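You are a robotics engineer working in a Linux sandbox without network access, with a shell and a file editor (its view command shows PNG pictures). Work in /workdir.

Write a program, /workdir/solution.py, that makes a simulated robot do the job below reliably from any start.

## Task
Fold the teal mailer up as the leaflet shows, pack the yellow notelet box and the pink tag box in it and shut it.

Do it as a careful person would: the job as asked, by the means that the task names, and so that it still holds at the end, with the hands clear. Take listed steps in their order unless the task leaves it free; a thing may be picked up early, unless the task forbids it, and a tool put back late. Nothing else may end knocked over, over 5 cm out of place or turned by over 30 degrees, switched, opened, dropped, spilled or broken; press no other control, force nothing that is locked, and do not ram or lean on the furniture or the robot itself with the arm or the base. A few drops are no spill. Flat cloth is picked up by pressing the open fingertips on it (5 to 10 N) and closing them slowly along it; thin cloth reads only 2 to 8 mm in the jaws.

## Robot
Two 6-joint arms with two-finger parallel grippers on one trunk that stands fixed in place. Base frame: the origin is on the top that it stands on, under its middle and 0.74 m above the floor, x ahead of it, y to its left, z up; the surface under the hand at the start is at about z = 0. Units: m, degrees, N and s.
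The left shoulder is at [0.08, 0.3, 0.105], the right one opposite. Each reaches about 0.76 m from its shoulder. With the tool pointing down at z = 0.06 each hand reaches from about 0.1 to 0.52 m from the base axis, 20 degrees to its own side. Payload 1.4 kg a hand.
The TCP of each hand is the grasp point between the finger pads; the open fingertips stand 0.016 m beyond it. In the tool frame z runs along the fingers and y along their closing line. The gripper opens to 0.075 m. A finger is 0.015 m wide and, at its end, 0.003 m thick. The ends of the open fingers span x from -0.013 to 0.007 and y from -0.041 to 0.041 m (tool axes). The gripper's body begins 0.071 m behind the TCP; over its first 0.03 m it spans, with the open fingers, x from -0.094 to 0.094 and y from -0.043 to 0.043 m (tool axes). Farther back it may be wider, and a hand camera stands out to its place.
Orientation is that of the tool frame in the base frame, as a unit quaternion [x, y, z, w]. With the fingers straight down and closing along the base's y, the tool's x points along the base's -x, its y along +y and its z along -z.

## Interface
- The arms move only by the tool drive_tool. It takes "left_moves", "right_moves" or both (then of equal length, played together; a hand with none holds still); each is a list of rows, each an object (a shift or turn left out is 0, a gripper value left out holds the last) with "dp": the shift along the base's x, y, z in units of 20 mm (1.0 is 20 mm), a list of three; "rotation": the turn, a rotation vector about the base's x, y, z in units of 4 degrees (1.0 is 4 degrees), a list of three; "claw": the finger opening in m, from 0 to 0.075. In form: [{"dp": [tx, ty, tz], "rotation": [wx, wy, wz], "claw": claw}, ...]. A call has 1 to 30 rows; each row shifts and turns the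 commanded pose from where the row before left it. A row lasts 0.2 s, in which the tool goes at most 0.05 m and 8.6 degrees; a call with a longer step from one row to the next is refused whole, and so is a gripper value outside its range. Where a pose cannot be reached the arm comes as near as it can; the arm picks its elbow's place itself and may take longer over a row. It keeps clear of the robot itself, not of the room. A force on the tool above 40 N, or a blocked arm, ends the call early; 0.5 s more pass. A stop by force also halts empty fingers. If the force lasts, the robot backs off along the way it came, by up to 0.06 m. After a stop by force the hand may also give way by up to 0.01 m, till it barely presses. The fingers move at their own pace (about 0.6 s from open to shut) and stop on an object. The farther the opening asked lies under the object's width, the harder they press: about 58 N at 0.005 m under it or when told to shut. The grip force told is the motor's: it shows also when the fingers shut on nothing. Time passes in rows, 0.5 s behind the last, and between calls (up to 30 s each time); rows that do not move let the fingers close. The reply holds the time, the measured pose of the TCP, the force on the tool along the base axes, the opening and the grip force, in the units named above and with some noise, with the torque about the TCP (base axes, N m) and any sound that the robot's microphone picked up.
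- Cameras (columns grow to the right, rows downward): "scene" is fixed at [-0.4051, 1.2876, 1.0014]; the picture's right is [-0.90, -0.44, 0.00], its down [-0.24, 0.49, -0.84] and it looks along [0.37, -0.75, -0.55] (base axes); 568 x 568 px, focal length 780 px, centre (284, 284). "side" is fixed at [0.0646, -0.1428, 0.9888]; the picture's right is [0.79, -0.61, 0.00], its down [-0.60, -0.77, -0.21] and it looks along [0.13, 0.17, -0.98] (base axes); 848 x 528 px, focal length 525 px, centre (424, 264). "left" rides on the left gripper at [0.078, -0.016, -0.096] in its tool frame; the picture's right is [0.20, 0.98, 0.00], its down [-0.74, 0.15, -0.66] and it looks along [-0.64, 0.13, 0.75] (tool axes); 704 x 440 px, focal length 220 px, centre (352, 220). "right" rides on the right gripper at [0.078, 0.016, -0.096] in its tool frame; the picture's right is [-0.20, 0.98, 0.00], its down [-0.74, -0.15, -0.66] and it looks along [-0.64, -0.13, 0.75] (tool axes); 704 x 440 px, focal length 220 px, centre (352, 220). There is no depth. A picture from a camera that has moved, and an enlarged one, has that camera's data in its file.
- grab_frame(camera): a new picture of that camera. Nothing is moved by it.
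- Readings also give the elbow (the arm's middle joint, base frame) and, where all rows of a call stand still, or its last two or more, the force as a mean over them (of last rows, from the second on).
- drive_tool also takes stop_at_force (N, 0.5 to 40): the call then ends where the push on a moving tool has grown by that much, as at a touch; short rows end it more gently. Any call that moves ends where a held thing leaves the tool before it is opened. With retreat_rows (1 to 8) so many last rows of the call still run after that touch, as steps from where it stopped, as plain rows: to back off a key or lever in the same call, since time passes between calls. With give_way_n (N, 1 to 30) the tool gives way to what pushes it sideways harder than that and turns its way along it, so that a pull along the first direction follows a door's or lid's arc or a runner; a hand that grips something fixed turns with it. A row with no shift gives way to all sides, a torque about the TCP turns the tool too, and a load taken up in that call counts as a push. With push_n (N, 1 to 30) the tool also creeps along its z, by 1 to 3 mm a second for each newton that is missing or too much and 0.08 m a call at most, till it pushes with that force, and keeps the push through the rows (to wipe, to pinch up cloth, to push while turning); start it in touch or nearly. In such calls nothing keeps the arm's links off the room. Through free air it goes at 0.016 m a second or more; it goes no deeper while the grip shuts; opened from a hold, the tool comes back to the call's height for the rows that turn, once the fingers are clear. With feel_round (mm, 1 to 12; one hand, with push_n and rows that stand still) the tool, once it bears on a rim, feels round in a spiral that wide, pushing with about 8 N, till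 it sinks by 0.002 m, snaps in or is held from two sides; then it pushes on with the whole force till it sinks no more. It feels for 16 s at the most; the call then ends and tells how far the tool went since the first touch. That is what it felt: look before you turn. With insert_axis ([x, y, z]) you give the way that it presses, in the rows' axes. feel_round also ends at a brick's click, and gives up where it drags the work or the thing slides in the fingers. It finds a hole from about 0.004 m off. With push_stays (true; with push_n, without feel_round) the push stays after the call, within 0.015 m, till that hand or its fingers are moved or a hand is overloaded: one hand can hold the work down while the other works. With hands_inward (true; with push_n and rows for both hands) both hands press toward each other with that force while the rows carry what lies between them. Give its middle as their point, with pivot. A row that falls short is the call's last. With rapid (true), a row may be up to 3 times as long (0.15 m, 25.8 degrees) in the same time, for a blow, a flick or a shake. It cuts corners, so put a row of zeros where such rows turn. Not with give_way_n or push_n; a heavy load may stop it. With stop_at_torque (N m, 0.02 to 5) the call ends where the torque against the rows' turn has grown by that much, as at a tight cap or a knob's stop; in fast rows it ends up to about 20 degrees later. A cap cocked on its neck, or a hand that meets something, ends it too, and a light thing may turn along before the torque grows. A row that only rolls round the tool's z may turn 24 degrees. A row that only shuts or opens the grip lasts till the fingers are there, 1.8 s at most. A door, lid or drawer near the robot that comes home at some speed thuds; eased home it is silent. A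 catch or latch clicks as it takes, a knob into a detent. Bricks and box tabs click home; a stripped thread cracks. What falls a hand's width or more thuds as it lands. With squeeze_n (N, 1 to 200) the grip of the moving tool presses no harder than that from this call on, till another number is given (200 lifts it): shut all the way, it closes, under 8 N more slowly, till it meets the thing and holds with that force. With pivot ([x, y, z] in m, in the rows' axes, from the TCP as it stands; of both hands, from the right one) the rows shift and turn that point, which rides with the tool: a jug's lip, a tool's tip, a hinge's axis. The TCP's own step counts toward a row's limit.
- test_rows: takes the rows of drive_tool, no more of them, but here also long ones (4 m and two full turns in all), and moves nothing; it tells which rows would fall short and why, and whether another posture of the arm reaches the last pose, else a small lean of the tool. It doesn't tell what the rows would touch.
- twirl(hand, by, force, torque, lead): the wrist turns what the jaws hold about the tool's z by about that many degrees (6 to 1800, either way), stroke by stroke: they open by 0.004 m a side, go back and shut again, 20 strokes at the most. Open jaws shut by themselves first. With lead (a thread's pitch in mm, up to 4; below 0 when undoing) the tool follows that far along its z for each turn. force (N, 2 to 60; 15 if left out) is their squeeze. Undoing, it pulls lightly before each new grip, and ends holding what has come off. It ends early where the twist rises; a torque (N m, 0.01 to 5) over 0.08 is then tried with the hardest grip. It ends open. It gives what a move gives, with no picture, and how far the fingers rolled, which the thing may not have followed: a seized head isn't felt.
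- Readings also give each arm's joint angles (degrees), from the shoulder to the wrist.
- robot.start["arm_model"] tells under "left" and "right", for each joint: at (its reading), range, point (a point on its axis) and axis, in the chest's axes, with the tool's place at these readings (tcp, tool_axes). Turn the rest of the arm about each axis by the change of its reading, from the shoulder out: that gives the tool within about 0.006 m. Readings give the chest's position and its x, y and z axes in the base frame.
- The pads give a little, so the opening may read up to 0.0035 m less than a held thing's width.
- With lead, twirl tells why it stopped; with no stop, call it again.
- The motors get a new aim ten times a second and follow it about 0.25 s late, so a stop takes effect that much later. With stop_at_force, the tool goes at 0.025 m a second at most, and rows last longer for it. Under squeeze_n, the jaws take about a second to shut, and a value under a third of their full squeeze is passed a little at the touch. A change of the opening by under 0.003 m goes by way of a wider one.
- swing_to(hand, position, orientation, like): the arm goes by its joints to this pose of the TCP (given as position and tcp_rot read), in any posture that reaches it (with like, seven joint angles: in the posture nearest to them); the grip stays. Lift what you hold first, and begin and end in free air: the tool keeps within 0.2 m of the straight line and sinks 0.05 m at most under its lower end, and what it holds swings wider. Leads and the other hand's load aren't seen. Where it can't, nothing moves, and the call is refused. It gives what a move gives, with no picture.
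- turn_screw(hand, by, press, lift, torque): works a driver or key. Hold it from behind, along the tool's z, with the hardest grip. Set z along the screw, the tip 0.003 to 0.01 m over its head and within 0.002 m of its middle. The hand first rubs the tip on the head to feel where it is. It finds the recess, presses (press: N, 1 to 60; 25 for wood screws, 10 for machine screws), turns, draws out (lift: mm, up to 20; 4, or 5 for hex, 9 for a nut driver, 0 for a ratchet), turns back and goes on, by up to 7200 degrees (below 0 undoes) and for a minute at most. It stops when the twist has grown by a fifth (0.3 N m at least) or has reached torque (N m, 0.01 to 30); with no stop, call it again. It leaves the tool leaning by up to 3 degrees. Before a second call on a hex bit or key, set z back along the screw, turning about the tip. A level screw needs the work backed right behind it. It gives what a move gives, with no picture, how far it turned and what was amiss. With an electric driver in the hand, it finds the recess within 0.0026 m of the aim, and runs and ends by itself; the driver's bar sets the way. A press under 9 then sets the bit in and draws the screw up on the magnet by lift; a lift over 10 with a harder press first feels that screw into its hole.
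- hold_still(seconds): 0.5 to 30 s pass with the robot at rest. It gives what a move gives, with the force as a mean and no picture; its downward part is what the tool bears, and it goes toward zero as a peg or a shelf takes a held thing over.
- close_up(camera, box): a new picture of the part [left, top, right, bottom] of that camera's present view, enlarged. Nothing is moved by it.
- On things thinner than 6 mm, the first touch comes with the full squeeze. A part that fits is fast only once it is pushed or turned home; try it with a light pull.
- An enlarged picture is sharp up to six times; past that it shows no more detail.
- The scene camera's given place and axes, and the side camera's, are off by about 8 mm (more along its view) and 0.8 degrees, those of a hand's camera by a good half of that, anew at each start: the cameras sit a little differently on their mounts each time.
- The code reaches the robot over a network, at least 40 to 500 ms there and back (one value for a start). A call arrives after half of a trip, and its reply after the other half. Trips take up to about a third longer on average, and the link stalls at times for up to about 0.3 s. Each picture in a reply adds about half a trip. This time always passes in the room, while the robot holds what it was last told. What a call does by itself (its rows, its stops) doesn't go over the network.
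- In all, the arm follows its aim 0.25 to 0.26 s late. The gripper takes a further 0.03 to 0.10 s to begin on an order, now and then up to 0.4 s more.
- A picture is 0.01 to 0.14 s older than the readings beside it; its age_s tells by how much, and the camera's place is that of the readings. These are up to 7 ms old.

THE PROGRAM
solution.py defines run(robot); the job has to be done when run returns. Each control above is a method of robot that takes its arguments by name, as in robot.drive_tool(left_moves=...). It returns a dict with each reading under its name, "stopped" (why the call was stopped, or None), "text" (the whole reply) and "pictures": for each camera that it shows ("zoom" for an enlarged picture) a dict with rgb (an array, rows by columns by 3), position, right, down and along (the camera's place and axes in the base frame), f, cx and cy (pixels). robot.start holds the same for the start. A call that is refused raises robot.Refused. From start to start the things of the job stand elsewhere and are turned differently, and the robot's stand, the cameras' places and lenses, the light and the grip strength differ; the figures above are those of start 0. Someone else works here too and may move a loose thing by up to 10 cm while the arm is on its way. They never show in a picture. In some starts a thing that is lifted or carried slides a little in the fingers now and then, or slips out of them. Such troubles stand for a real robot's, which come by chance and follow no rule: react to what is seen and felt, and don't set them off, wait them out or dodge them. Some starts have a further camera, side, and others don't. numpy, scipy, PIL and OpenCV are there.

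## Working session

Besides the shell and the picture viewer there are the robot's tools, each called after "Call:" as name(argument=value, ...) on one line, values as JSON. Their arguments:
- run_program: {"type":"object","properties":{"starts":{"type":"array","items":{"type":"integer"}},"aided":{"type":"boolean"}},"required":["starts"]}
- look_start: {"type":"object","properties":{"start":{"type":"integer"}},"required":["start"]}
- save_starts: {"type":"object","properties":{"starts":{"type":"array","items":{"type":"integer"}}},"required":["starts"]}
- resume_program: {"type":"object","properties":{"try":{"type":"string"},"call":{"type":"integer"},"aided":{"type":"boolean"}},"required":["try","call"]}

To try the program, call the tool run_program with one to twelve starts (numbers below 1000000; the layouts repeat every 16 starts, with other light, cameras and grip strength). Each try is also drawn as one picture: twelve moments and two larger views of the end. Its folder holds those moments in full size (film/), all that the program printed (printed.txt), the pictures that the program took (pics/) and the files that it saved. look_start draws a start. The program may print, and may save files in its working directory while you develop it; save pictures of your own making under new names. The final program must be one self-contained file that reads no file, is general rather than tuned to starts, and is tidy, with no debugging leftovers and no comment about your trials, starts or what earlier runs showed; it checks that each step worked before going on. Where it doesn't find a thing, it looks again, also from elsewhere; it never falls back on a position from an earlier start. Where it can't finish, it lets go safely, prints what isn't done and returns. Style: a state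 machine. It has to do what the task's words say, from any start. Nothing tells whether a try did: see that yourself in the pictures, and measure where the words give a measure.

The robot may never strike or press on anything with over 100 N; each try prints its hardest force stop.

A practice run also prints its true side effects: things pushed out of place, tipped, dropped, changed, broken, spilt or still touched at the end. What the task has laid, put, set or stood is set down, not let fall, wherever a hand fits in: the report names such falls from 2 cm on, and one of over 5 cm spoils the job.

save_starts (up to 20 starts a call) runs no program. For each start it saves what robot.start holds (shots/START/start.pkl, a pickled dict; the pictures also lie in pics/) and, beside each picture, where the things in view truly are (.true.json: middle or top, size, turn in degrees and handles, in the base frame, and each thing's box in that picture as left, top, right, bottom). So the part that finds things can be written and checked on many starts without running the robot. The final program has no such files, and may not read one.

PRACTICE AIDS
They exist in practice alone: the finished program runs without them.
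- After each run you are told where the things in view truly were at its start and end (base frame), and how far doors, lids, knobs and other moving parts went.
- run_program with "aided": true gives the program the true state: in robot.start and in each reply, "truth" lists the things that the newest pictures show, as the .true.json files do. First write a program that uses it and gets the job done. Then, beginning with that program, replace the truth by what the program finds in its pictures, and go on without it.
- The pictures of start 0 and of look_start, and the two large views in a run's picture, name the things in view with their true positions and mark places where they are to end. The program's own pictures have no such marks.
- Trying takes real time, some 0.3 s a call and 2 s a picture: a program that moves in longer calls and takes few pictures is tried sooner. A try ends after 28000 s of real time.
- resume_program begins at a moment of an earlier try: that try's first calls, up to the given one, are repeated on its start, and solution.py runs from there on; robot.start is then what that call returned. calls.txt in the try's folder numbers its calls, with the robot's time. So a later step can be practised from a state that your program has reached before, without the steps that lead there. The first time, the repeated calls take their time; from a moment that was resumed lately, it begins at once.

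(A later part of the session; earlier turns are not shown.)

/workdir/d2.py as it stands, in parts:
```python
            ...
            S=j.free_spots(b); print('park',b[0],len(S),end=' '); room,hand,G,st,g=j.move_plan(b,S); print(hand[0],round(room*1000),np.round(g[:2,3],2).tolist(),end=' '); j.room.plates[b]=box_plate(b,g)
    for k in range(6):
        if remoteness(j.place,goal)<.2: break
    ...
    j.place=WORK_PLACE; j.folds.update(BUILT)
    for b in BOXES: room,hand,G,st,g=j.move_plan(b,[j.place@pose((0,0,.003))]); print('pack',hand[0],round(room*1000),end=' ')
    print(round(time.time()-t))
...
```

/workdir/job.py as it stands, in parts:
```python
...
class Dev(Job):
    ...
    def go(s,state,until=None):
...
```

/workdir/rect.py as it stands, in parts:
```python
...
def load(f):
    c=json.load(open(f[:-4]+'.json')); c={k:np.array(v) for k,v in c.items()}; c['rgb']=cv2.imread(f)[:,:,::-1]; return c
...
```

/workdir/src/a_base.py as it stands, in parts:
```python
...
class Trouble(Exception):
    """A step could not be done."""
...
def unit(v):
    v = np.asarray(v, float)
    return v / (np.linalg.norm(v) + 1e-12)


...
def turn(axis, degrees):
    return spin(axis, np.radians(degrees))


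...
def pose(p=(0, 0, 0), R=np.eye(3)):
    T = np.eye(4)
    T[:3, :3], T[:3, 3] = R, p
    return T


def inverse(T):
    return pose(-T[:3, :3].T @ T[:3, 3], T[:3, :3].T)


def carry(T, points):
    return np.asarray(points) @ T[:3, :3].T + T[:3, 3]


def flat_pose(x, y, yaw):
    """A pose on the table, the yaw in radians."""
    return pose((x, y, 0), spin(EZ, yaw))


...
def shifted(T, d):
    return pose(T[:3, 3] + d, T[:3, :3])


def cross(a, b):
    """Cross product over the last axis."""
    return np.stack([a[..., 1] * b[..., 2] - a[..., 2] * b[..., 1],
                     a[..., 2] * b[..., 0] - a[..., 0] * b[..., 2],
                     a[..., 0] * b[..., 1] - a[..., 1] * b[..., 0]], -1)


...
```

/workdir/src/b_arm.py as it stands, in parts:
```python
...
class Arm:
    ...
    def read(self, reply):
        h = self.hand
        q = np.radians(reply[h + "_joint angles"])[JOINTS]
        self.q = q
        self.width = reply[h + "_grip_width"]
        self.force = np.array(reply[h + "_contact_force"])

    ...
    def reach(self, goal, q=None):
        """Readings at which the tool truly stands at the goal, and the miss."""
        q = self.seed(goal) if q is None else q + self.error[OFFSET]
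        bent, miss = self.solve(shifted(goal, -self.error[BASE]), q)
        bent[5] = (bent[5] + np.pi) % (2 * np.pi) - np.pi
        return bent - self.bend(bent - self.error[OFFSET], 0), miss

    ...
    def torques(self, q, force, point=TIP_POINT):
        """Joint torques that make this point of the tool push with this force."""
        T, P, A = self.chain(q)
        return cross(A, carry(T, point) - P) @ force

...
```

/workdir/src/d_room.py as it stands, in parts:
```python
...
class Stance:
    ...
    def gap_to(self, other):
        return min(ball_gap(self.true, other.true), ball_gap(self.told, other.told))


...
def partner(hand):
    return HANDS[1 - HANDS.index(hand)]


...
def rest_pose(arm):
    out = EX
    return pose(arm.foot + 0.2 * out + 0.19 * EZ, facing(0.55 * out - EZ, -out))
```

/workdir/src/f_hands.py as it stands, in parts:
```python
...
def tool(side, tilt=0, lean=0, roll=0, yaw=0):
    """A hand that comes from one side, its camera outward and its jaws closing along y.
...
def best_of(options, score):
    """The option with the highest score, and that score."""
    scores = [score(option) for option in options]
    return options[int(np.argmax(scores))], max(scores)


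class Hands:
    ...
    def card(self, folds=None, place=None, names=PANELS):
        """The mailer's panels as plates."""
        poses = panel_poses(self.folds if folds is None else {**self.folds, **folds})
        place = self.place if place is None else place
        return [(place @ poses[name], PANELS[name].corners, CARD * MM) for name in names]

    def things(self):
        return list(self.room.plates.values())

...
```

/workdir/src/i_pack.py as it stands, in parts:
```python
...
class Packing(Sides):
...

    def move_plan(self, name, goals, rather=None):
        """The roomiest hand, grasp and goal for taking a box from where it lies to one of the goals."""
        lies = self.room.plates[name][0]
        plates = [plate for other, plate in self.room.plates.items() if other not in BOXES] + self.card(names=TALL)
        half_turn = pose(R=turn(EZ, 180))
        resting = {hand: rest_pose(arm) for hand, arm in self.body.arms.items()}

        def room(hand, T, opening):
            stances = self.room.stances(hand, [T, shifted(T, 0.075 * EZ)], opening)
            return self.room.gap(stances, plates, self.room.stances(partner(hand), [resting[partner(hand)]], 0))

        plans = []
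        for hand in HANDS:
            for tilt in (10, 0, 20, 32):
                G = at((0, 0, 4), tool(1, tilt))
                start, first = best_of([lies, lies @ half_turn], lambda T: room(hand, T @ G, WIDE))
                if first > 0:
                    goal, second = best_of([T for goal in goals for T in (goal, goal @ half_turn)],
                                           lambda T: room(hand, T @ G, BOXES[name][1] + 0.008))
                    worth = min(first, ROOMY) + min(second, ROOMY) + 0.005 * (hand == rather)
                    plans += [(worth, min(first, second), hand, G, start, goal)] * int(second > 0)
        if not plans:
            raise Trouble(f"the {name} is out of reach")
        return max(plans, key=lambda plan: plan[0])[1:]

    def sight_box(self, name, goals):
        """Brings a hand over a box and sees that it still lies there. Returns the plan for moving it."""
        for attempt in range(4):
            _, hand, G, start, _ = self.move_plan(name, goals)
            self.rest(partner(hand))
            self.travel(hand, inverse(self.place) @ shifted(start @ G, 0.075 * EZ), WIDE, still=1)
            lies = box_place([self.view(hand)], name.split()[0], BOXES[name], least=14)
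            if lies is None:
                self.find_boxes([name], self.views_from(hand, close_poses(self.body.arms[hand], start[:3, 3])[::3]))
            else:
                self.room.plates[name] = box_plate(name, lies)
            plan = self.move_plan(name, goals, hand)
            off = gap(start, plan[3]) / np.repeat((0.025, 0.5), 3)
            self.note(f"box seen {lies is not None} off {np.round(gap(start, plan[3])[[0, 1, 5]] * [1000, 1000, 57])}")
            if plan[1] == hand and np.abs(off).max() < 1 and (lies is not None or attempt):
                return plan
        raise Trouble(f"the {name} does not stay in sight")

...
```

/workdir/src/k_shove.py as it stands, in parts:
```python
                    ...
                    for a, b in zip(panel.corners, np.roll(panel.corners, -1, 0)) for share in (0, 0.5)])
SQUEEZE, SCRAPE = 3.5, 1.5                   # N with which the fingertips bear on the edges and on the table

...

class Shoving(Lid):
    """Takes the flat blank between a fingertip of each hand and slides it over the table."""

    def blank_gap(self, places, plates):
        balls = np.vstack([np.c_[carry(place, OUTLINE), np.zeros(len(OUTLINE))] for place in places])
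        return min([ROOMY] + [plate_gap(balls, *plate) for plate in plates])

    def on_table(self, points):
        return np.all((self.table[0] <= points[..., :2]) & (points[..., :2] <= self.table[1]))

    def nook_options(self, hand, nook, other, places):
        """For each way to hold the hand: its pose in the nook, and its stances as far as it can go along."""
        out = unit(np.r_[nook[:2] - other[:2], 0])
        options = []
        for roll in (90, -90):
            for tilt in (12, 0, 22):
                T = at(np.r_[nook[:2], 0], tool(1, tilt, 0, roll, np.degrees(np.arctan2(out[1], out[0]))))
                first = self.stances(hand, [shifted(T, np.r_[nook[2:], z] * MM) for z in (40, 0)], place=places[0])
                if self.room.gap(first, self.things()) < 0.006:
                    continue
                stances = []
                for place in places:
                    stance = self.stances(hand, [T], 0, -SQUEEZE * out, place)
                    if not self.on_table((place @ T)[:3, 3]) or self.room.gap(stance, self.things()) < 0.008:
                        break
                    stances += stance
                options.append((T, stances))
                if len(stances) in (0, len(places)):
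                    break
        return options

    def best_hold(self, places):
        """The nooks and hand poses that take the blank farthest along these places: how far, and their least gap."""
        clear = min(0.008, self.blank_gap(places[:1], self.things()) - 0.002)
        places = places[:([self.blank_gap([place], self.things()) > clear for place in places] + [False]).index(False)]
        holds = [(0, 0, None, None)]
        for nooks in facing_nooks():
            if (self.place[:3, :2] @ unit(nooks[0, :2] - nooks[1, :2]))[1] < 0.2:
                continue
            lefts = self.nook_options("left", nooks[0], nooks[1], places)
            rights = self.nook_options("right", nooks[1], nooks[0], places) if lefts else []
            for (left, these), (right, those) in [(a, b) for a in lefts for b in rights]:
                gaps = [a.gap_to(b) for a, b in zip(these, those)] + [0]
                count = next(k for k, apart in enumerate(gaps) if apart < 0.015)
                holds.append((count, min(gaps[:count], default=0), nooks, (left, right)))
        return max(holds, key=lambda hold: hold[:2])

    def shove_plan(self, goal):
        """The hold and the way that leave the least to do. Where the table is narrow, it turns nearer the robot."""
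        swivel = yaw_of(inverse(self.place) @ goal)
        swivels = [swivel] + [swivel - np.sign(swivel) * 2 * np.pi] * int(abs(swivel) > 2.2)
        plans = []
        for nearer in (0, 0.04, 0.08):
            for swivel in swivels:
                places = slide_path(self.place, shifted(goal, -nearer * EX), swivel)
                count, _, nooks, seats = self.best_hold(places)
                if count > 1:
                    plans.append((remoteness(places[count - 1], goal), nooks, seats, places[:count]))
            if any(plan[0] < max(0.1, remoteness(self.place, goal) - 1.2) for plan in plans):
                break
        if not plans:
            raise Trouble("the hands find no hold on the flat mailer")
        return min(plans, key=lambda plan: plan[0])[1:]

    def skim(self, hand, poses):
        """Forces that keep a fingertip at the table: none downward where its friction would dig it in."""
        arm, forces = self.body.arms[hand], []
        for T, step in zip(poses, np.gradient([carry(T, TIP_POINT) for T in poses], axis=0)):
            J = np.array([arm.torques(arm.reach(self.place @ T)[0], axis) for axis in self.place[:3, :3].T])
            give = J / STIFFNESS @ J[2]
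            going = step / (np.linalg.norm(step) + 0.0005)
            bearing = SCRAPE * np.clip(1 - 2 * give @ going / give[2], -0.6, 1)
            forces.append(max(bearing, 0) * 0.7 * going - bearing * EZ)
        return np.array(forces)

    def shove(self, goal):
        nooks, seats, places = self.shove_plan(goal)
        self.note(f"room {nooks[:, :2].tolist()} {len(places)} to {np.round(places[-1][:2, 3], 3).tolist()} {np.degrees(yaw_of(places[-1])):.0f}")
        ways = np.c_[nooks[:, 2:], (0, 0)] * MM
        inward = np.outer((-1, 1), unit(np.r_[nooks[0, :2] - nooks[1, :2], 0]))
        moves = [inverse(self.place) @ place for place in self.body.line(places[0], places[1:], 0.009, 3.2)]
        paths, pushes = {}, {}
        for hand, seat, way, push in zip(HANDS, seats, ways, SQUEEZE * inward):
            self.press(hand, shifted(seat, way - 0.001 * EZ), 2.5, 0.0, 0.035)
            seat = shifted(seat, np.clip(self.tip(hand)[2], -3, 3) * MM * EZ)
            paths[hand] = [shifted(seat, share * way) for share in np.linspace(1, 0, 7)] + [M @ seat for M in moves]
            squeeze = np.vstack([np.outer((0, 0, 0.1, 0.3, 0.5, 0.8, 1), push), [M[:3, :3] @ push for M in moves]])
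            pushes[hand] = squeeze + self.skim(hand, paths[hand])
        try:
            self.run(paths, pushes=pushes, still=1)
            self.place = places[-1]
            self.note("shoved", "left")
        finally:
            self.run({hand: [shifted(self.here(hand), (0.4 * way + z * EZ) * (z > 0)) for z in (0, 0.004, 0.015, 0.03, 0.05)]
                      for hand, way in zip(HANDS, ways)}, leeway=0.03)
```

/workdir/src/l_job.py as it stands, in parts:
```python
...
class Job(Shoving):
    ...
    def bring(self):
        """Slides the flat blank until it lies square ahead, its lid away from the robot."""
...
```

```bash
cd /workdir && python - <<'E'
s=open('/workdir/src/i_pack.py').read()
a=s.index("    def move_plan("); b=s.index("    def sight_box(")
s=s[:a]+'''    def move_plan(self, name, goals, rather=None):
        """The roomiest hand, grasp and goal for taking a box from where it lies to one of the goals."""
        lies, half_turn = self.room.plates[name][0], pose(R=turn(EZ, 180))
        plates = [plate for other, plate in self.room.plates.items() if other not in BOXES]
        resting = {hand: self.room.stances(hand, [rest_pose(arm)], 0) for hand, arm in self.body.arms.items()}

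        def room(hand, T, opening):
            """The lid gives way, so the hand may brush it."""
            stances = self.room.stances(hand, [T, shifted(T, 0.075 * EZ)], opening)
            return min(ROOMY, self.room.gap(stances, plates, resting[partner(hand)]),
                       self.room.gap(stances, self.card(names=TALL)) + 0.02)

        plans = []
        for along in np.array([0, 0.25, -0.25]) * BOXES[name][0] / MM:
            for hand, tilt in [(hand, tilt) for hand in HANDS for tilt in (10, 0, 20, 32)]:
                G = at((along, 0, 4), tool(1, tilt))
                start, first = best_of([lies, lies @ half_turn], lambda T: room(hand, T @ G, WIDE))
                if first > 0 and goals:
                    goal, second = best_of([T for goal in goals for T in (goal, goal @ half_turn)],
                                           lambda T: room(hand, T @ G, BOXES[name][1] + 0.008))
                    worth = min(first, second) + 0.3 * (first + second) + 0.005 * (hand == rather) - 0.003 * (along != 0)
                    plans += [(worth, min(first, second), hand, G, start, goal)] * int(second > 0)
            if any(plan[1] > 0.012 for plan in plans):
                break
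        if not plans:
            raise Trouble(f"the {name} is out of reach")
        return max(plans, key=lambda plan: plan[0])[1:]

'''+s[b:]
open('/workdir/src/i_pack.py','w').write(s)
E
sed -i "s/^    for k in range(6):/    for k in range(6*('S' in os.environ)):/; s/^    p=j.handle_plan.*/    if 'S' in os.environ: p=j.handle_plan(); print('handle',round(p[0]*1000),p[1],end=' ')/; s/print('pack',hand\[0\],round(room\*1000),end=' ')/print('pack',hand[0],round(room*1000),round(np.degrees(np.arccos(-G[2,2]))),end=' ')/" d2.py
(python d2.py 0 1 2 3 4 5 6 7 > /tmp/a.txt 2>&1 &  python d2.py 8 9 10 11 12 13 14 15 > /tmp/b.txt 2>&1; wait); cat /tmp/a.txt /tmp/b.txt
```

```text
0 x 0.18 table 0.73 4 park p 4 r 20 [0.26, -0.37] pack l 14 0 pack r 14 0 1
1 x 0.15 table 0.66 4 park p 4 r 20 [0.26, -0.37] pack l 14 0 pack r 14 0 1
2 x 0.18 table 0.45 2 park p 5 r 20 [0.26, -0.37] pack l 12 0 pack r 14 0 1
3 x 0.13 table 0.69 4 park y 5 l 7 [0.26, 0.34] pack l 14 0 pack r 14 0 1
4 x 0.16 table 0.28 2 pack r 11 0 pack l 13 0 0
5 x 0.18 table 0.38 2 park y 4 r 10 [0.26, -0.37] pack r 14 0 pack l 10 0 1
6 x 0.16 table 0.7 4 pack l 14 0 pack r 14 0 0
7 x 0.18 table 0.39 2 park p 5 r 11 [0.26, -0.37] pack r 14 0 pack r 14 0 1
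8 x 0.18 table 0.34 2 park p 4 l 20 [0.26, 0.37] pack r 14 0 pack l 14 0 1
9 x 0.18 table 0.45 2 park p 4 l 20 [0.26, 0.37] pack r 14 0 pack l 14 0 1
10 x 0.1 table 0.83 4 park y 4 l 11 [0.26, 0.37] pack l 14 0 the pink tag box is out of reach
11 x 0.11 table 0.69 4 park y 5 l 20 [0.26, 0.37] pack l 14 0 pack r 14 0 1
12 x 0.15 table 0.71 4 park p 4 r 20 [0.26, -0.37] pack l 17 0 pack r 14 0 1
13 x 0.18 table 0.34 2 park y 4 r 20 [0.26, -0.37] pack r 14 0 pack l 14 0 1
14 x 0.18 table 0.37 2 park y 4 r 1 [0.26, -0.37] pack r 14 0 pack l 10 0 1
15 x 0.18 table 0.34 2 pack r 14 0 pack l 14 0 0
```

```bash
cd /workdir && cat > solution.py <<'E'
import sys; sys.path.insert(0,'/workdir')
from job import *
def run(robot): Dev(robot).go('survey')
E
```

```text
(no output)
```

Call:
run_program(starts=[0,13], aided=true)

```text
start 0: the program ran to its end; ended at 934 s after 417 calls; force stops 0; side effects: none; picture: runs/070_start0/film.png
truly, at the start (base frame, m): teal mailer middle [0.135, 0.119, 0.002], turned -82.0 degrees; yellow notelet box middle [0.249, 0.361, 0.009], turned -37.0 degrees; teal mailer inside top [0.139, 0.12, 0.003], turned -82.0 degrees; pink tag box middle [0.207, -0.167, 0.009], turned -45.0 degrees; teal mailer left lid wing middle [0.291, 0.239, 0.002], turned to 0.0 degrees (shut 90.0, open 0.0); teal mailer tuck flap middle [0.382, 0.152, 0.002], turned to -0.0 degrees (shut 90.0, open 0.0); teal mailer lid middle [0.303, 0.141, 0.002], turned to -0.0 degrees (shut 90.0, open 0.0); teal mailer left back ear middle [0.204, 0.239, 0.002], turned to 0.0 degrees (shut 90.0, open 0.0); mailer leaflet middle [0.577, 0.103, 0.133], turned -78.0 degrees; teal mailer back wall middle [0.22, 0.13, 0.002], turned to -0.0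 degrees (shut 90.0, open 0.0); teal mailer right lid wing middle [0.317, 0.044, 0.002], turned to 0.0 degrees (shut 90.0, open 0.0); teal mailer left wall top middle [0.115, 0.268, 0.002], turned to 0.0 degrees (shut 90.0, open 0.0); teal mailer left outer wall middle [0.119, 0.236, 0.002], turned to -0.0 degrees (shut 90.0, open 0.0); teal mailer left inner wall middle [0.111, 0.299, 0.002], turned to 0.0 degrees (shut 90.0, open 0.0); teal mailer right back ear middle [0.233, 0.021, 0.002], turned to 0.0 degrees (shut 90.0, open 0.0); teal mailer right inner wall middle [0.159, -0.061, 0.002], turned to 0.0 degrees (shut 90.0, open 0.0)
truly, at the end (base frame, m): teal mailer middle [0.256, 0.008, 0.002], turned -82.0 degrees; yellow notelet box middle [0.258, 0.007, 0.012], turned -81.0 degrees; teal mailer inside top [0.26, 0.009, 0.003], turned -82.0 degrees; pink tag box middle [0.257, 0.012, 0.029], turned 97.0 degrees; teal mailer left wall top middle [0.245, 0.093, 0.06], turned to 87.0 degrees (shut 90.0, open 0.0); teal mailer right wall top middle [0.268, -0.076, 0.06], turned to 87.9 degrees (shut 90.0, open 0.0); teal mailer left outer wall middle [0.244, 0.096, 0.031], turned to 89.5 degrees (shut 90.0, open 0.0); teal mailer left back ear middle [0.277, 0.097, 0.03], turned to 89.5 degrees (shut 90.0, open 0.0); teal mailer left inner wall middle [0.245, 0.089, 0.031], turned to 92.2 degrees (shut 90.0, open 0.0); teal mailer right outer wall middle [0.268, -0.08, 0.031], turned to 89.5 degrees (shut 90.0, open 0.0); teal mailer right front ear middle [0.237, -0.08, 0.029], turned to 89.5 degrees (shut 90.0, open 0.0); teal mailer left front ear middle [0.214, 0.088, 0.029], turned to 89.5 degrees (shut 90.0, open 0.0); teal mailer left lid wing middle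 [0.249, 0.08, 0.037], turned to 103.2 degrees (shut 90.0, open 0.0); teal mailer right inner wall middle [0.267, -0.072, 0.031], turned to 91.3 degrees (shut 90.0, open 0.0); teal mailer right back ear middle [0.299, -0.072, 0.03], turned to 89.5 degrees (shut 90.0, open 0.0); teal mailer right lid wing middle [0.268, -0.063, 0.037], turned to 103.2 degrees (shut 90.0, open 0.0)
truly, parts that move: teal mailer left lid wing turns from 90 (shut) to 0 (open) degrees: 0 at the start, 0 to 172 on the way, 103.2 at the end; teal mailer tuck flap turns from 90 (shut) to 0 (open) degrees: -0 at the start, -0 to 110.7 on the way, 86.4 at the end; teal mailer lid turns from 90 (shut) to 0 (open) degrees: -0 at the start, -2.7 to 98.5 on the way, 93 at the end; teal mailer left back ear turns from 90 (shut) to 0 (open) degrees: 0 at the start, 0 to 172 on the way, 89.5 at the end; teal mailer back wall turns from 90 (shut) to 0 (open) degrees: -0 at the start, -0.2 to 89.3 on the way, 89.3 at the end; teal mailer right lid wing turns from 90 (shut) to 0 (open) degrees: 0 at the start, 0 to 172 on the way, 103.2 at the end; teal mailer left wall top turns from 90 (shut) to 0 (open) degrees: 0 at the start, -0.1 to 91.4 on the way, 87 at the end; teal mailer left outer wall turns from 90 (shut) to 0 (open) degrees: -0 at the start, -0 to 90.5 on the way, 89.5 at the end

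start 13: the program ran to its end; ended at 762 s after 336 calls; force stops 0; side effects: none; picture: runs/070_start13/film.png
truly, at the start (base frame, m): teal mailer middle [0.186, 0.159, 0.002], turned 88.0 degrees; yellow notelet box middle [0.274, -0.077, 0.009], turned 145.0 degrees; teal mailer inside top [0.182, 0.159, 0.003], turned 88.0 degrees; pink tag box middle [0.003, 0.496, 0.009], turned 97.0 degrees; teal mailer right front ear middle [0.273, 0.267, 0.002], turned to -0.0 degrees (shut 90.0, open 0.0); teal mailer front wall middle [0.271, 0.157, 0.002], turned to 0.0 degrees (shut 90.0, open 0.0); teal mailer right wall top middle [0.19, 0.309, 0.002], turned to 0.0 degrees (shut 90.0, open 0.0); teal mailer right outer wall middle [0.189, 0.277, 0.002], turned to -0.0 degrees (shut 90.0, open 0.0); teal mailer right inner wall middle [0.191, 0.341, 0.002], turned to 0.0 degrees (shut 90.0, open 0.0); teal mailer left front ear middle [0.267, 0.047, 0.002], turned to -0.0 degrees (shut 90.0, open 0.0); teal mailer right back ear middle [0.105, 0.271, 0.002], turned to 0.0 degrees (shut 90.0, open 0.0); teal mailer back wall middle [0.101, 0.162, 0.002], turned to -0.0 degrees (shut 90.0, open 0.0); teal mailer left outer wall middle [0.183, 0.042, 0.002], turned to -0.0 degrees (shut 90.0, open 0.0); teal mailer left inner wall middle [0.181, -0.022, 0.002], turned to 0.0 degrees (shut 90.0, open 0.0); teal mailer left wall top middle [0.182, 0.009, 0.002], turned to 0.0 degrees (shut 90.0, open 0.0); star ornament middle [0.187, 0.38, -0.19], turned 90.0 degrees
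truly, at the end (base frame, m): teal mailer middle [0.18, -0.018, 0.002], turned -24.0 degrees; yellow notelet box middle [0.259, -0.364, 0.009], turned 179.0 degrees; teal mailer inside top [0.182, -0.014, 0.003], turned -24.0 degrees; pink tag box middle [0.003, 0.496, 0.009], turned 97.0 degrees; teal mailer tuck flap middle [0.28, 0.211, 0.002], turned to 0.0 degrees (shut 90.0, open 0.0); teal mailer right front ear middle [0.247, -0.139, 0.002], turned to -0.0 degrees (shut 90.0, open 0.0); teal mailer left lid wing middle [0.159, 0.178, 0.002], turned to 0.0 degrees (shut 90.0, open 0.0); teal mailer lid middle [0.248, 0.138, 0.002], turned to 0.0 degrees (shut 90.0, open 0.0); teal mailer right lid wing middle [0.339, 0.099, 0.002], turned to 0.1 degrees (shut 90.0, open 0.0); teal mailer right inner wall middle [0.347, -0.09, 0.002], turned to 0.0 degrees (shut 90.0, open 0.0); teal mailer right wall top middle [0.318, -0.078, 0.002], turned to 0.0 degrees (shut 90.0, open 0.0); teal mailer right outer wall middle [0.288, -0.065, 0.002], turned to 0.0 degrees (shut 90.0, open 0.0); teal mailer front wall middle [0.146, -0.096, 0.002], turned to -0.0 degrees (shut 90.0, open 0.0); teal mailer back wall middle [0.215, 0.061, 0.002], turned to 0.0 degrees (shut 90.0, open 0.0); teal mailer left back ear middle [0.113, 0.104, 0.002], turned to 0.0 degrees (shut 90.0, open 0.0); teal mailer right back ear middle [0.315, 0.016, 0.002], turned to 0.2 degrees (shut 90.0, open 0.0)
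truly, parts that move: teal mailer right front ear turns from 90 (shut) to 0 (open) degrees: -0 at the start, -0 to -0 on the way, -0 at the end; teal mailer front wall turns from 90 (shut) to 0 (open) degrees: 0 at the start, 0 to 0 on the way, -0 at the end; teal mailer right wall top turns from 90 (shut) to 0 (open) degrees: 0 at the start, 0 to 0 on the way, 0 at the end; teal mailer right outer wall turns from 90 (shut) to 0 (open) degrees: -0 at the start, -0 to -0 on the way, 0 at the end; teal mailer right inner wall turns from 90 (shut) to 0 (open) degrees: 0 at the start, 0 to 0 on the way, 0 at the end; teal mailer left front ear turns from 90 (shut) to 0 (open) degrees: -0 at the start, -0 to 0.1 on the way, 0.1 at the end; teal mailer right back ear turns from 90 (shut) to 0 (open) degrees: 0 at the start, 0 to 0.2 on the way, 0.2 at the end; teal mailer back wall turns from 90 (shut) to 0 (open) degrees: -0 at the start, -0 to -0 on the way, 0 at the end
bring FAILED Trouble('the flat mailer could not be brought within reach')
```

```bash
cd /workdir && cut -c1-130 runs/070_start0/log.txt | grep -v kept | awk '{printf "%s ¦ ", $0} END {print ""}' | sed 's/B 0,0,0//g; s/B -0,0,0//g; s/ |  /|/g' | head -c 6000; echo; cut -c1-150 runs/070_start13/log.txt | head -48
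```

```text
43s found| ¦ 108s calibrated [12, 9]| ¦ 108s scene 254/284| ¦ 108s scene 279/287| ¦ 108s side 320/328| ¦ 108s side 333/338| ¦ 108s goal 0.180 table [[0.0, -0.4], [0.72, 0.42]] ['leaflet', 'prop', 'yellow notelet box', 'pink tag box']| ¦ 136s box seen True off [-2.  2.  1.]|B 0,0,-0 ¦ 136s right room 20 tilt 0|B 0,0,-0 ¦ 142s grasp 0.0436|B 0,0,-0 t296,28,4 ¦ 145s over 0.0436| t468,59,32 ¦ 148s down| t467,57,5 ¦ 153s room [[-84, 223], [97, 118]] 7 to [0.18, -0.0] -90|B 0,0,-0 ¦ 170s shoved|B -61,-25,-7 t-62,213,3 ¦ 188s look 991/1009|B -0,-1,-0 ¦ 188s room [[-143, 63], [143, 63]] 4 to [0.18, -0.0] -90|B -0,-1,-0 ¦ 203s shoved|B -3,-8,-2 t-139,69,0 ¦ 219s look 966/988|B -1,-2,-0 ¦ 292s calibrated [11, 11]|B 0,0,-0 ¦ 292s scene 123/143|B 0,0,-0 ¦ 292s scene 131/152|B 0,0,-0 ¦ 292s side 366/374|B 0,0,-0 ¦ 292s side 375/377|B 0,0,-0 ¦ 300s plan right 1 90 room 20|B 0,0,-0 ¦ 313s seat 50.3 0.3|B 0,0,-0 t106,81,4 ¦ 320s lifted True | rbe68 B 0,0,-0 t74,81,52 ¦ 334s over | rbe172 B 0,0,-0 t48,81,8 ¦ 355s look | rbe96 B 0,0,-0 ¦ 356s travel room -2|B 0,0,-0 t297,109,172 ¦ 363s grip 0.0019 | rbe91 B 5,-1,1 t89,86,14 ¦ 365s raised | bw39 B 2,-5,-0 t88,66,31 ¦ 368s dragged | rbe88 B -2,-8,-0 tilt1 t84,64,31 ¦ 381s over | lbe172 bw26 rbe93 B 17,-14,1 t-48,76,23 ¦ 385s second ear | lbe96 B 16,-14,2 t97,64,26 ¦ 402s tipped | bw32 rbe90 fw59 B 18,-49,-1 tilt60 t98,-37,137 ¦ 427s down | bw79 rbe94 fw20 B 5,-12,5 t84,44,31 ¦ 456s look | rbe90 B 1,-0,-0 ¦ 495s over | bw40 lfe-31 rfe-31 fw148 B 0,1,-0 t61,-23,28 ¦ 504s look | lfe-15 rfe-15 fw88 B 0,1,-0 ¦ 517s over | rfe163 fw83 B -0,0,-0 t50,-39,13 ¦ 541s look | rfe94  ¦ 560s over | lfe162 B 0,0,-0 t-51,-40,16 ¦ 576s over | lfe93 fw92 B 0,0,-0 t-48,-61,38 ¦ 601s look|B 1,-0,-0 ¦ 602s travel room -1|B 0,-0,-0 t-302,17,171 ¦ 608s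 grip 0.0022 | lbe89 fw88 B 0,-0,-0 t-86,57,44 ¦ 617s rocked | lbe84 bw85 low9 B -1,3,1 tilt9 t-93,27,30 ¦ 620s under | low1 riw6 rwtt6 row9 B 1,5,2 t194,3,8 ¦ 626s curled | lbe88 riw26 rwtt98 row90 B -4,3,-0 t76,33,33 ¦ 631s released|B -4,3,0 t76,33,33 ¦ 636s shut 0.0085 | bw82 riw108 rwtt72 rfe90 B -11,3,0 tilt2 t76,32,23 ¦ 640s pressed 0.0102 | rwtt69 B 0,4,0 t88,24,9 ¦     646s {'heard': 'click, click'} ¦ 646s pressed 0.0096 | riw93 rwtt87 B 1,5,-1 t90,23,7 ¦ 654s look|B -2,10,-2 tilt1 ¦ 658s rocked|B 5,-3,1 tilt10 t92,23,15 ¦ 662s under | lwtt5 low8 liw5 B 3,-1,-0 t-194,6,8 ¦ 668s curled | lbe92 lwtt90 low90 liw36 B 4,-1,-0 t-75,34,34 ¦ 673s released|B 4,-1,-0 t-76,34,32 ¦     677s {'stopped in row 14 (left hand)': 'the held thing left the tool; the commanded pose is now the measured one'} ¦ 679s shut 0.0083 | lwtt68 liw112 lfe90 B 5,-1,-1 tilt1 t-80,31,20 ¦     680s {'stopped in row 5 (left hand)': 'the held thing left the tool; the commanded pose is now the measured one'} ¦     683s {'heard': 'click, click', 'stopped in row 4 (left hand)': 'the held thing left the tool; the commanded pose is now the me ¦ 685s pressed 0.0094 | lwtt88 liw92 B 2,2,0 t-90,29,9 ¦ 705s look | lbe89 B -2,-2,0 ¦ 708s box seen True off [-2. -3. -0.]|B 0,0,-0 ¦ 708s left room 20 tilt 10|B 0,0,-0 ¦ 714s grasp 0.054|B 0,0,-0 t-357,-9,4 ¦ 721s over 0.054|B 0,0,-0 t-1,-0,92 ¦ 725s down|B 0,0,-0 t-1,2,7 ¦ 734s box seen True off [ 2.  5. -1.]|B 0,0,-0 ¦ 734s right room 20 tilt 0|B 0,0,-0 ¦ 740s grasp 0.044|B 0,0,-0 t338,9,5 ¦ 748s over 0.044|B 0,0,-0 t0,1,92 ¦ 752s down|B 0,0,-0 t-2,0,26 ¦ 770s look|B 0,0,-0 ¦ 778s grip 0.0024|B 0,0,-0 t-61,67,103 ¦ 784s 2 [106. 158.  10.] | rlwg18 B -2,-12,-2 tilt1 t105,57,102 ¦ 786s 3 [ 96. 158.  27.] | llwg3 l-3 rlwg55 B -2,-16,-3 tilt1 t95,43,105 ¦ 788s 5 [ 64.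 158.  28.] | rlwg122 B -3,-11,-1 t62,50,103 ¦ 790s 7 [ 58. 157.   3.] | rlwg172 B -4,-6,-1 t54,60,101 ¦ 791s width 0.0048|B -4,-5,-1 t53,61,100 ¦ 795s travel room -4 | l2 B -2,1,-2 t-156,66,143 ¦ 798s 2 [-107.  158.   10.] | llwg24 B 2,-9,0 t-105,56,102 ¦ 800s 3 [-97. 158.  30.] | llwg62 B 2,-14,1 t-94,39,103 ¦ 802s 5 [-59. 159.  29.] | llwg126 B 2,-10,-1 t-56,46,104 ¦ 805s 7 [-57. 157.   3.] | llwg172 B 3,-9,0 t-53,55,102 ¦ 806s width 0.0045|B 4,-9,1 tilt1 t-53,55,101 ¦ 819s tuck 38 r 44 | tf41 l50 rlwg103 B 0,-2,1 t19,-32,147 ¦ 821s tuck 74 r 46 | tf75 B 0,-2,1 t19,-23,121 ¦ 823s tuck 95 r 35 | tf97 B -1,4,3 t13,-8,115 ¦     825s {'stopped in row 6 (right hand)': 'the held thing left the tool; the commanded pose is now the measured one'} ¦ 826s tuck 109 r 33 | tf109 B -2,5,3 t10,-2,112 ¦ 834s backed | llwg103 B 0,5,2 t16,77,30 ¦ 838s entered | tf90 l88 B 2,2,3 t17,-24,66 ¦ 844s pressed | tf80 l98 B 3,2,3 t21,-24,63 ¦ 879s look|B 3,2,3 ¦ 934s look|B -1,1,5 ¦ 

46s found |  B 0,0,0
116s calibrated [12, 10] |  B 0,-0,-0
116s scene 307/323 |  B 0,-0,-0
116s scene 318/332 |  B 0,-0,-0
116s side 256/314 |  B 0,-0,-0
116s side 273/322 |  B 0,-0,-0
116s goal 0.180 table [[-0.38, -0.4], [0.34, 0.55]] ['leaflet', 'prop', 'yellow notelet box', 'pink tag box'] |  B 0,-0,-0
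kept clear.pkl 141.4
144s box seen True off [ 1. -2.  0.] |  B 0,-0,-0
144s right room 20 tilt 10 |  B 0,-0,-0
151s grasp 0.0536 |  B 0,-0,0 t-237,-93,2
155s over 0.0536 |  B 0,-0,-0 t-529,-86,32
158s down |  B 0,-0,-0 t-526,-84,4
kept bring.pkl 163.6
164s room [[0, -110], [-143, 63]] 6 to [0.233, 0.021] 44 |  B 0,-0,-0
185s shoved |  B 14,3,-4 t-5,-114,-1
186s left hand out of reach, approached as far as the arm can: row 5 (row 5: the arm would meet the other arm; short by 0.009 m and 0.0 degrees) |  B 
208s look 1116/1156 |  B -1,1,-0
208s room [[97, 118], [0, -110]] 7 to [0.223, -0.053] -12 |  B -1,1,-0
227s shoved |  B 4,3,3 t102,122,-1
248s look 1099/1184 |  B 0,-0,0
248s room [[-97, 118], [0, -110]] 6 to [0.19, -0.032] -54 |  B 0,-0,0
267s shoved |  B 12,15,38 t-88,109,3
286s look 113/1102 |  B 48,41,31
330s room [[-97, 118], [143, -63]] 9 to [0.18, 0.0] -90 |  B 0,0,0
353s shoved |  B 27,5,67 t-82,109,-1
373s look 145/1215 |  B 21,16,72
418s room [[-97, 118], [143, -63]] 9 to [0.18, 0.0] -90 |  B -0,-0,-0
440s shoved |  B 20,-1,66 t-83,109,-1
461s look 151/1208 |  B 21,17,72
504s room [[-97, 118], [143, -63]] 9 to [0.18, 0.0] -90 |  B 0,0,-0
527s shoved |  B 20,-0,66 t-83,111,-1
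547s look 150/1207 |  B 20,16,72
591s room [[-97, 118], [143, -63]] 9 to [0.18, 0.0] -90 |  B 0,-0,-0
614s shoved |  B 21,-0,66 t-84,110,0
634s look 152/1211 |  B 22,15,72
678s room [[-97, 118], [143, -63]] 9 to [0.18, 0.0] -90 |  B 0,-0,-0
700s shoved |  B 19,-1,66 t-82,109,-0
719s look 156/1209 |  B 21,15,72
Traceback (most recent call last):
  File "/workdir/job.py", line 71, in go
    name=state.__name__; state=state()
                               ~~~~~^^
  File "/workdir/src/l_job.py", line 67, in bring
    raise Trouble("the flat mailer could not be brought within reach")
lab.Trouble: the flat mailer could not be brought within reach
```

```bash
cd /workdir && python - <<'E'
import pickle,cv2,numpy as np
ims=[]
for k in (2,3):
    L=pickle.load(open(f'runs/070_start13/look{k:02d}.pkl','rb')); print(L['cams'],[w['picture']['rgb'].shape for w in L['views']])
    ims.append(np.hstack([cv2.resize(w['picture']['rgb'],None,fx=330/w['picture']['rgb'].shape[0],fy=330/w['picture']['rgb'].shape[0])[:330,:,::-1] for w in L['views'][1:]]))
w=min(i.shape[1] for i in ims); cv2.imwrite('v/a.png',np.vstack([i[:,:w] for i in ims]))
E
```

```text
['scene', 'side', 'left', 'right'] [(568, 568, 3), (528, 848, 3), (440, 704, 3), (440, 704, 3)]
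['scene', 'side', 'left', 'right'] [(568, 568, 3), (528, 848, 3), (440, 704, 3), (440, 704, 3)]
```

View /workdir/v/a.png

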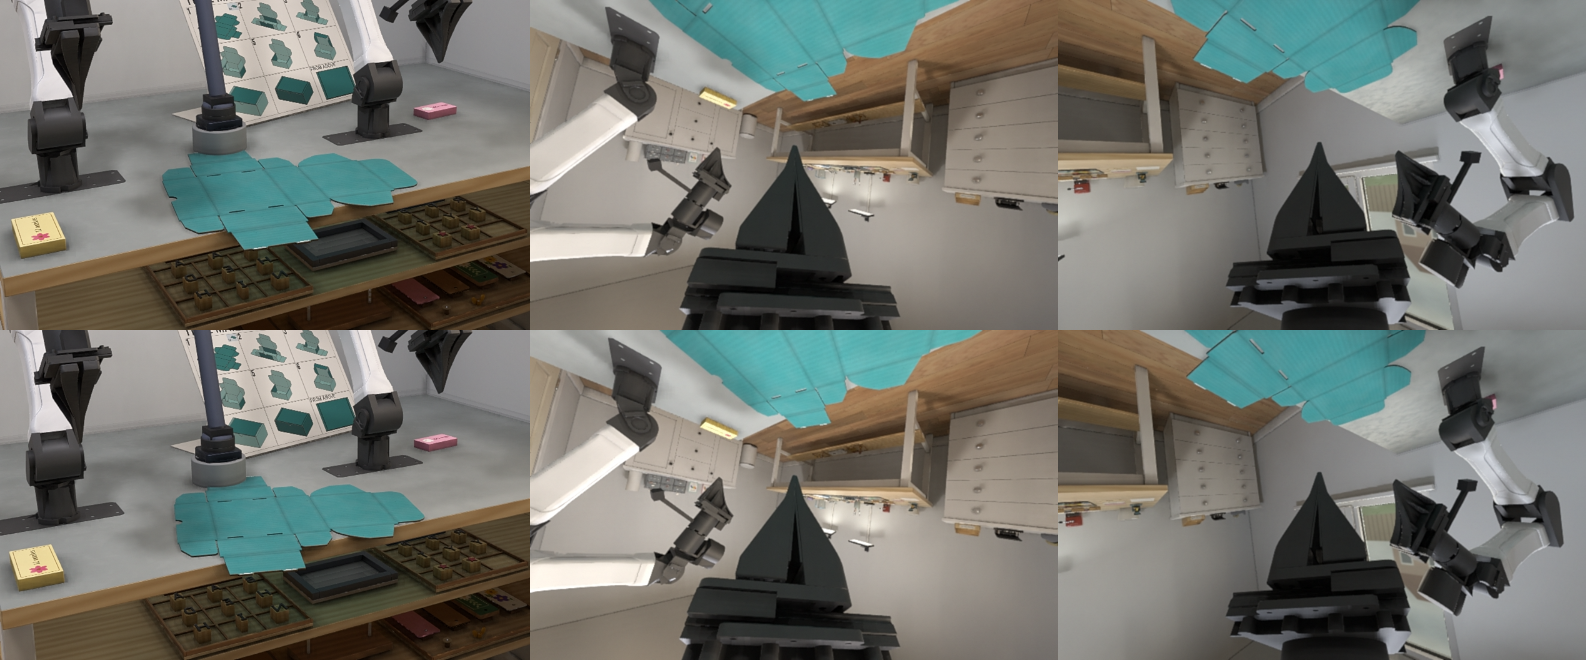

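```bash
cd /workdir && cat > d3.py <<'E'
from off import *
class F: start={'clock':0}
def rho(j,hand,poses):
    arm=j.body.arms[hand]; out=[]
    for T,step in zip(poses,np.gradient([carry(T,TIP_POINT) for T in poses],axis=0)):
        J=np.array([arm.torques(arm.reach(j.place@T)[0],axis) for axis in j.place[:3,:3].T]); give=J/STIFFNESS@J[2]
        out.append(give@unit(step)/give[2])
    return np.array(out)
for run,pl in (('070_start0',[None]),('070_start13',[None,(.236,.034,40),(.227,-.05,-9),(.18,-.018,-24)])):
    j=Dev(F,run+'/bring.pkl')
    for p in pl:
        if p: j.place=flat_pose(p[0],p[1],np.radians(p[2]))
        nooks,seats,places=j.shove_plan(j.goal); moves=[inverse(j.place)@P for P in places]
        for hand,seat in zip(HANDS,seats):
            r=rho(j,hand,[M@seat for M in moves]); print(run[-2:],hand,'tilt',round(np.degrees(np.arccos(-seat[2,2]))),r,end=' ')
            tip=carry(seat,TIP_POINT); d=unit(carry(moves[-1],tip)-tip); half=moves[len(moves)//2]; d=half[:3,:3].T@d
            for lean in (15,30):
                R=turn(np.cross(EZ,d),lean)@seat[:3,:3]; S=pose(tip-R@TIP_POINT,R); P=[M@S for M in moves]
                print('| lean',lean,round(rho(j,hand,P).max(),1),round(1000*j.room.gap(j.stances(hand,P))),end=' ')
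            print()
E
python d3.py
```

```text
t0 left tilt 12 [0.  0.  0.1 0.1 0.1 0.1 0.1] | lean 15 -0.4 -13 | lean 30 -0.5 -1000 
t0 right tilt 12 [-0.8 -0.8 -0.8 -0.8 -0.8 -0.8 -0.8] | lean 15 -0.7 49 | lean 30 -0.5 19 
13 left tilt 0 [0.  0.  0.  0.1 0.  0.1] | lean 15 -0.4 -25 | lean 30 -0.5 -1000 
13 right tilt 0 [-0.4 -0.3 -0.2 -0.1 -0.1 -0. ] | lean 15 -0.9 -6 | lean 30 -1.1 -18 
13 left tilt 0 [0.5 0.4 0.3 0.3 0.2 0.2 0.1] | lean 15 -0.5 16 | lean 30 -0.6 -1000 
13 right tilt 22 [-0.6 -0.7 -0.9 -1.  -1.  -0.7 -0.7] | lean 15 -0.7 21 | lean 30 -0.5 -12 
13 left tilt 12 [-0.6 -0.5 -0.4 -0.3 -0.2 -0.2] | lean 15 -0.5 47 | lean 30 -0.5 15 
13 right tilt 22 [0.2 0.1 0.2 0.3 0.6 0.8] | lean 15 1.0 -8 | lean 30 0.5 -22 
13 left tilt 12 [0.9 0.9 0.6 0.2 0.3 0.2 0.2 0.1 0.1] | lean 15 0.3 36 | lean 30 -0.3 -11 
13 right tilt 12 [-0.4 -0.5 -0.3 -0.1 -0.1 -0.1 -0.   0.2  0.5] | lean 15 0.4 9 | lean 30 -0.1 -37 
```

```bash
cd /workdir && python - <<'E'
s=open('/workdir/src/k_shove.py').read()
a=s.index("    def nook_options("); b=s.index("    def best_hold(")
s=s[:a]+'''    def nook_options(self, hand, nook, other, places):
        """For each way to hold the hand: its pose in the nook, and its stances as far as it can go along."""
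        out = unit(np.r_[nook[:2] - other[:2], 0])
        tips = np.array([carry(place, np.r_[nook[:2], 0] * MM) for place in places])
        count = ([self.on_table(tip) for tip in tips] + [False]).index(False)
        options = []
        for roll in (90, -90) if count > 1 else ():
            for tilt, lean in (12, 0), (0, 0), (22, 0), (10, 18), (10, -18), (-10, 0):
                T = at(np.r_[nook[:2], 0], tool(1, tilt, lean, roll, np.degrees(np.arctan2(out[1], out[0]))))
                first = self.stances(hand, [shifted(T, np.r_[nook[2:], z] * MM) for z in (40, 0)], place=places[0])
                if self.room.gap(first, self.things()) < 0.006:
                    continue
                stances = []
                for place, going in zip(places[:count], np.gradient(tips, axis=0)):
                    stance = self.stances(hand, [T], 0, -SQUEEZE * out, place)
                    if self.room.gap(stance, self.things()) < 0.008 or digging(stance[0], going) > 0.6:
                        break
                    stances += stance
                options.append((T, stances))
                if len(stances) == count:
                    break
        return [option for option in options if len(option[1]) > 1]

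'''+s[b:]
a=s.index("    def skim("); b=s.index("    def shove(")
s=s[:a]+s[b:]
s=s.replace('''class Shoving(Lid):''','''def digging(stance, going):
    """How far the arm's give turns friction on a sliding fingertip into pressure on the table; at 1 it jams."""
    J = np.array([stance.arm.torques(stance.q, axis) for axis in np.eye(3)])
    give = J / STIFFNESS @ J[2]
    return give @ going / (np.linalg.norm(going) + 0.002) / give[2]


class Shoving(Lid):''')
s=s.replace('''            pushes[hand] = squeeze + self.skim(hand, paths[hand])
''','''            steps = np.gradient([carry(T, TIP_POINT) for T in paths[hand]], axis=0)
            pushes[hand] = squeeze + SCRAPE * (0.85 * steps / (np.linalg.norm(steps, axis=1, keepdims=True) + MM) - EZ)
''')
s=s.replace("SQUEEZE, SCRAPE = 3.5, 1.5 ","SQUEEZE, SCRAPE = 3.0, 3.0 ")
s=s.replace("np.clip(self.tip(hand)[2], -3, 3) * MM * EZ)","np.clip(self.tip(hand)[2], -3, 1) * MM * EZ)")
s=s.replace("for nearer in (0, 0.04, 0.08):","for nearer in (0, 0.04, -0.04, 0.08):")
s=s.replace("gaps = [a.gap_to(b) for a, b in zip(these, those)] + [0]\n                count = next(k for k, apart in enumerate(gaps) if apart < 0.015)","gaps = [a.gap_to(b) for a, b in zip(these, those)] + [0]\n                count = next(k for k, apart in enumerate(gaps) if apart < 0.02)")
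open('/workdir/src/k_shove.py','w').write(s)
E
(S=1 python d2.py 0 1 2 3 4 5 6 7 > /tmp/a.txt 2>&1 &  S=1 python d2.py 8 9 11 12 13 14 15 > /tmp/b.txt 2>&1; wait); cat /tmp/a.txt /tmp/b.txt | sed 's/table.*0.3[47]\]//; s/pack.*pack . .. 0//'
```

```text
0 x 0.18  | [180   0] -90 handle 20 ('left', -1, 90)  2
1 x 0.15  | [150   0] -90 handle 20 ('left', -1, 90)  2
2 x 0.18  | [180   0] -90 handle 20 ('left', -1, 90)  2
3 x 0.13  | [130   0] -90 handle 20 ('left', -1, 90)  2
4 x 0.16 table 0.28 2 | [133 -54] -1 | [116 -51] -19 | [149 -43] -36 | [160  -8] -81 handle 20 ('left', -1, 90)  18
5 x 0.18  | [241 -54] 8 | [226 -24] -63 | [180   0] -90 handle 20 ('left', -1, 90)  11
6 x 0.16 table 0.7 4 | [160   0] -90 handle 20 ('left', -1, 90)  1
7 x 0.18  | [208 -48] -28 | [180   0] -90 handle 20 ('left', -1, 90)  7
8 x 0.18  | [229  11] 155 | [169  48] -152 | [180   0] -90 handle 20 ('left', -1, 90)  10
9 x 0.18  | [210 -48] -26 | [180   0] -90 handle 20 ('left', -1, 90)  8
11 x 0.11  | [70  0] -90 handle 20 ('left', -1, 90)  6
12 x 0.15  | [150   0] -90 handle 20 ('left', -1, 90)  2
13 x 0.18  | [241  83] 143 | [170  48] -154 | [180   0] -90 handle 20 ('left', -1, 90)  14
14 x 0.18  | [249  52] 163 | [226  24] -117 | [180   0] -90 handle 20 ('left', -1, 90)  9
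15 x 0.18 table 0.34 2 | [244  53] 169 | [226  25] -117 | [180   0] -90 handle 20 ('left', -1, 90)  8
```

```bash
cd /workdir && cat > lk.py <<'E'
import pickle,cv2,numpy as np,sys,glob
run=glob.glob(f'runs/{sys.argv[1]}*')[0]; ims=[]; H=int(sys.argv[2])
for k in sys.argv[3:]:
    L=pickle.load(open(f'{run}/look{int(k):02d}.pkl','rb')); print(k,L['tag'],L['cams'])
    ims.append(np.hstack([cv2.resize(w['picture']['rgb'],None,fx=H/w['picture']['rgb'].shape[0],fy=H/w['picture']['rgb'].shape[0],interpolation=cv2.INTER_AREA)[:H,:,::-1] for w in L['views']]))
w=max(i.shape[1] for i in ims); cv2.imwrite('v/a.png',np.vstack([np.pad(i,((0,0),(0,w-i.shape[1]),(0,0))) for i in ims]))
E
python lk.py 070_start0 280 4 7 9 11
```

```text
4 ['walls'] ['scene', 'side', 'left', 'right']
7 ['front'] ['scene', 'side', 'left', 'right']
9 ['sides'] ['scene', 'side', 'left', 'right']
11 ['shut'] ['scene', 'side', 'left', 'right']
```

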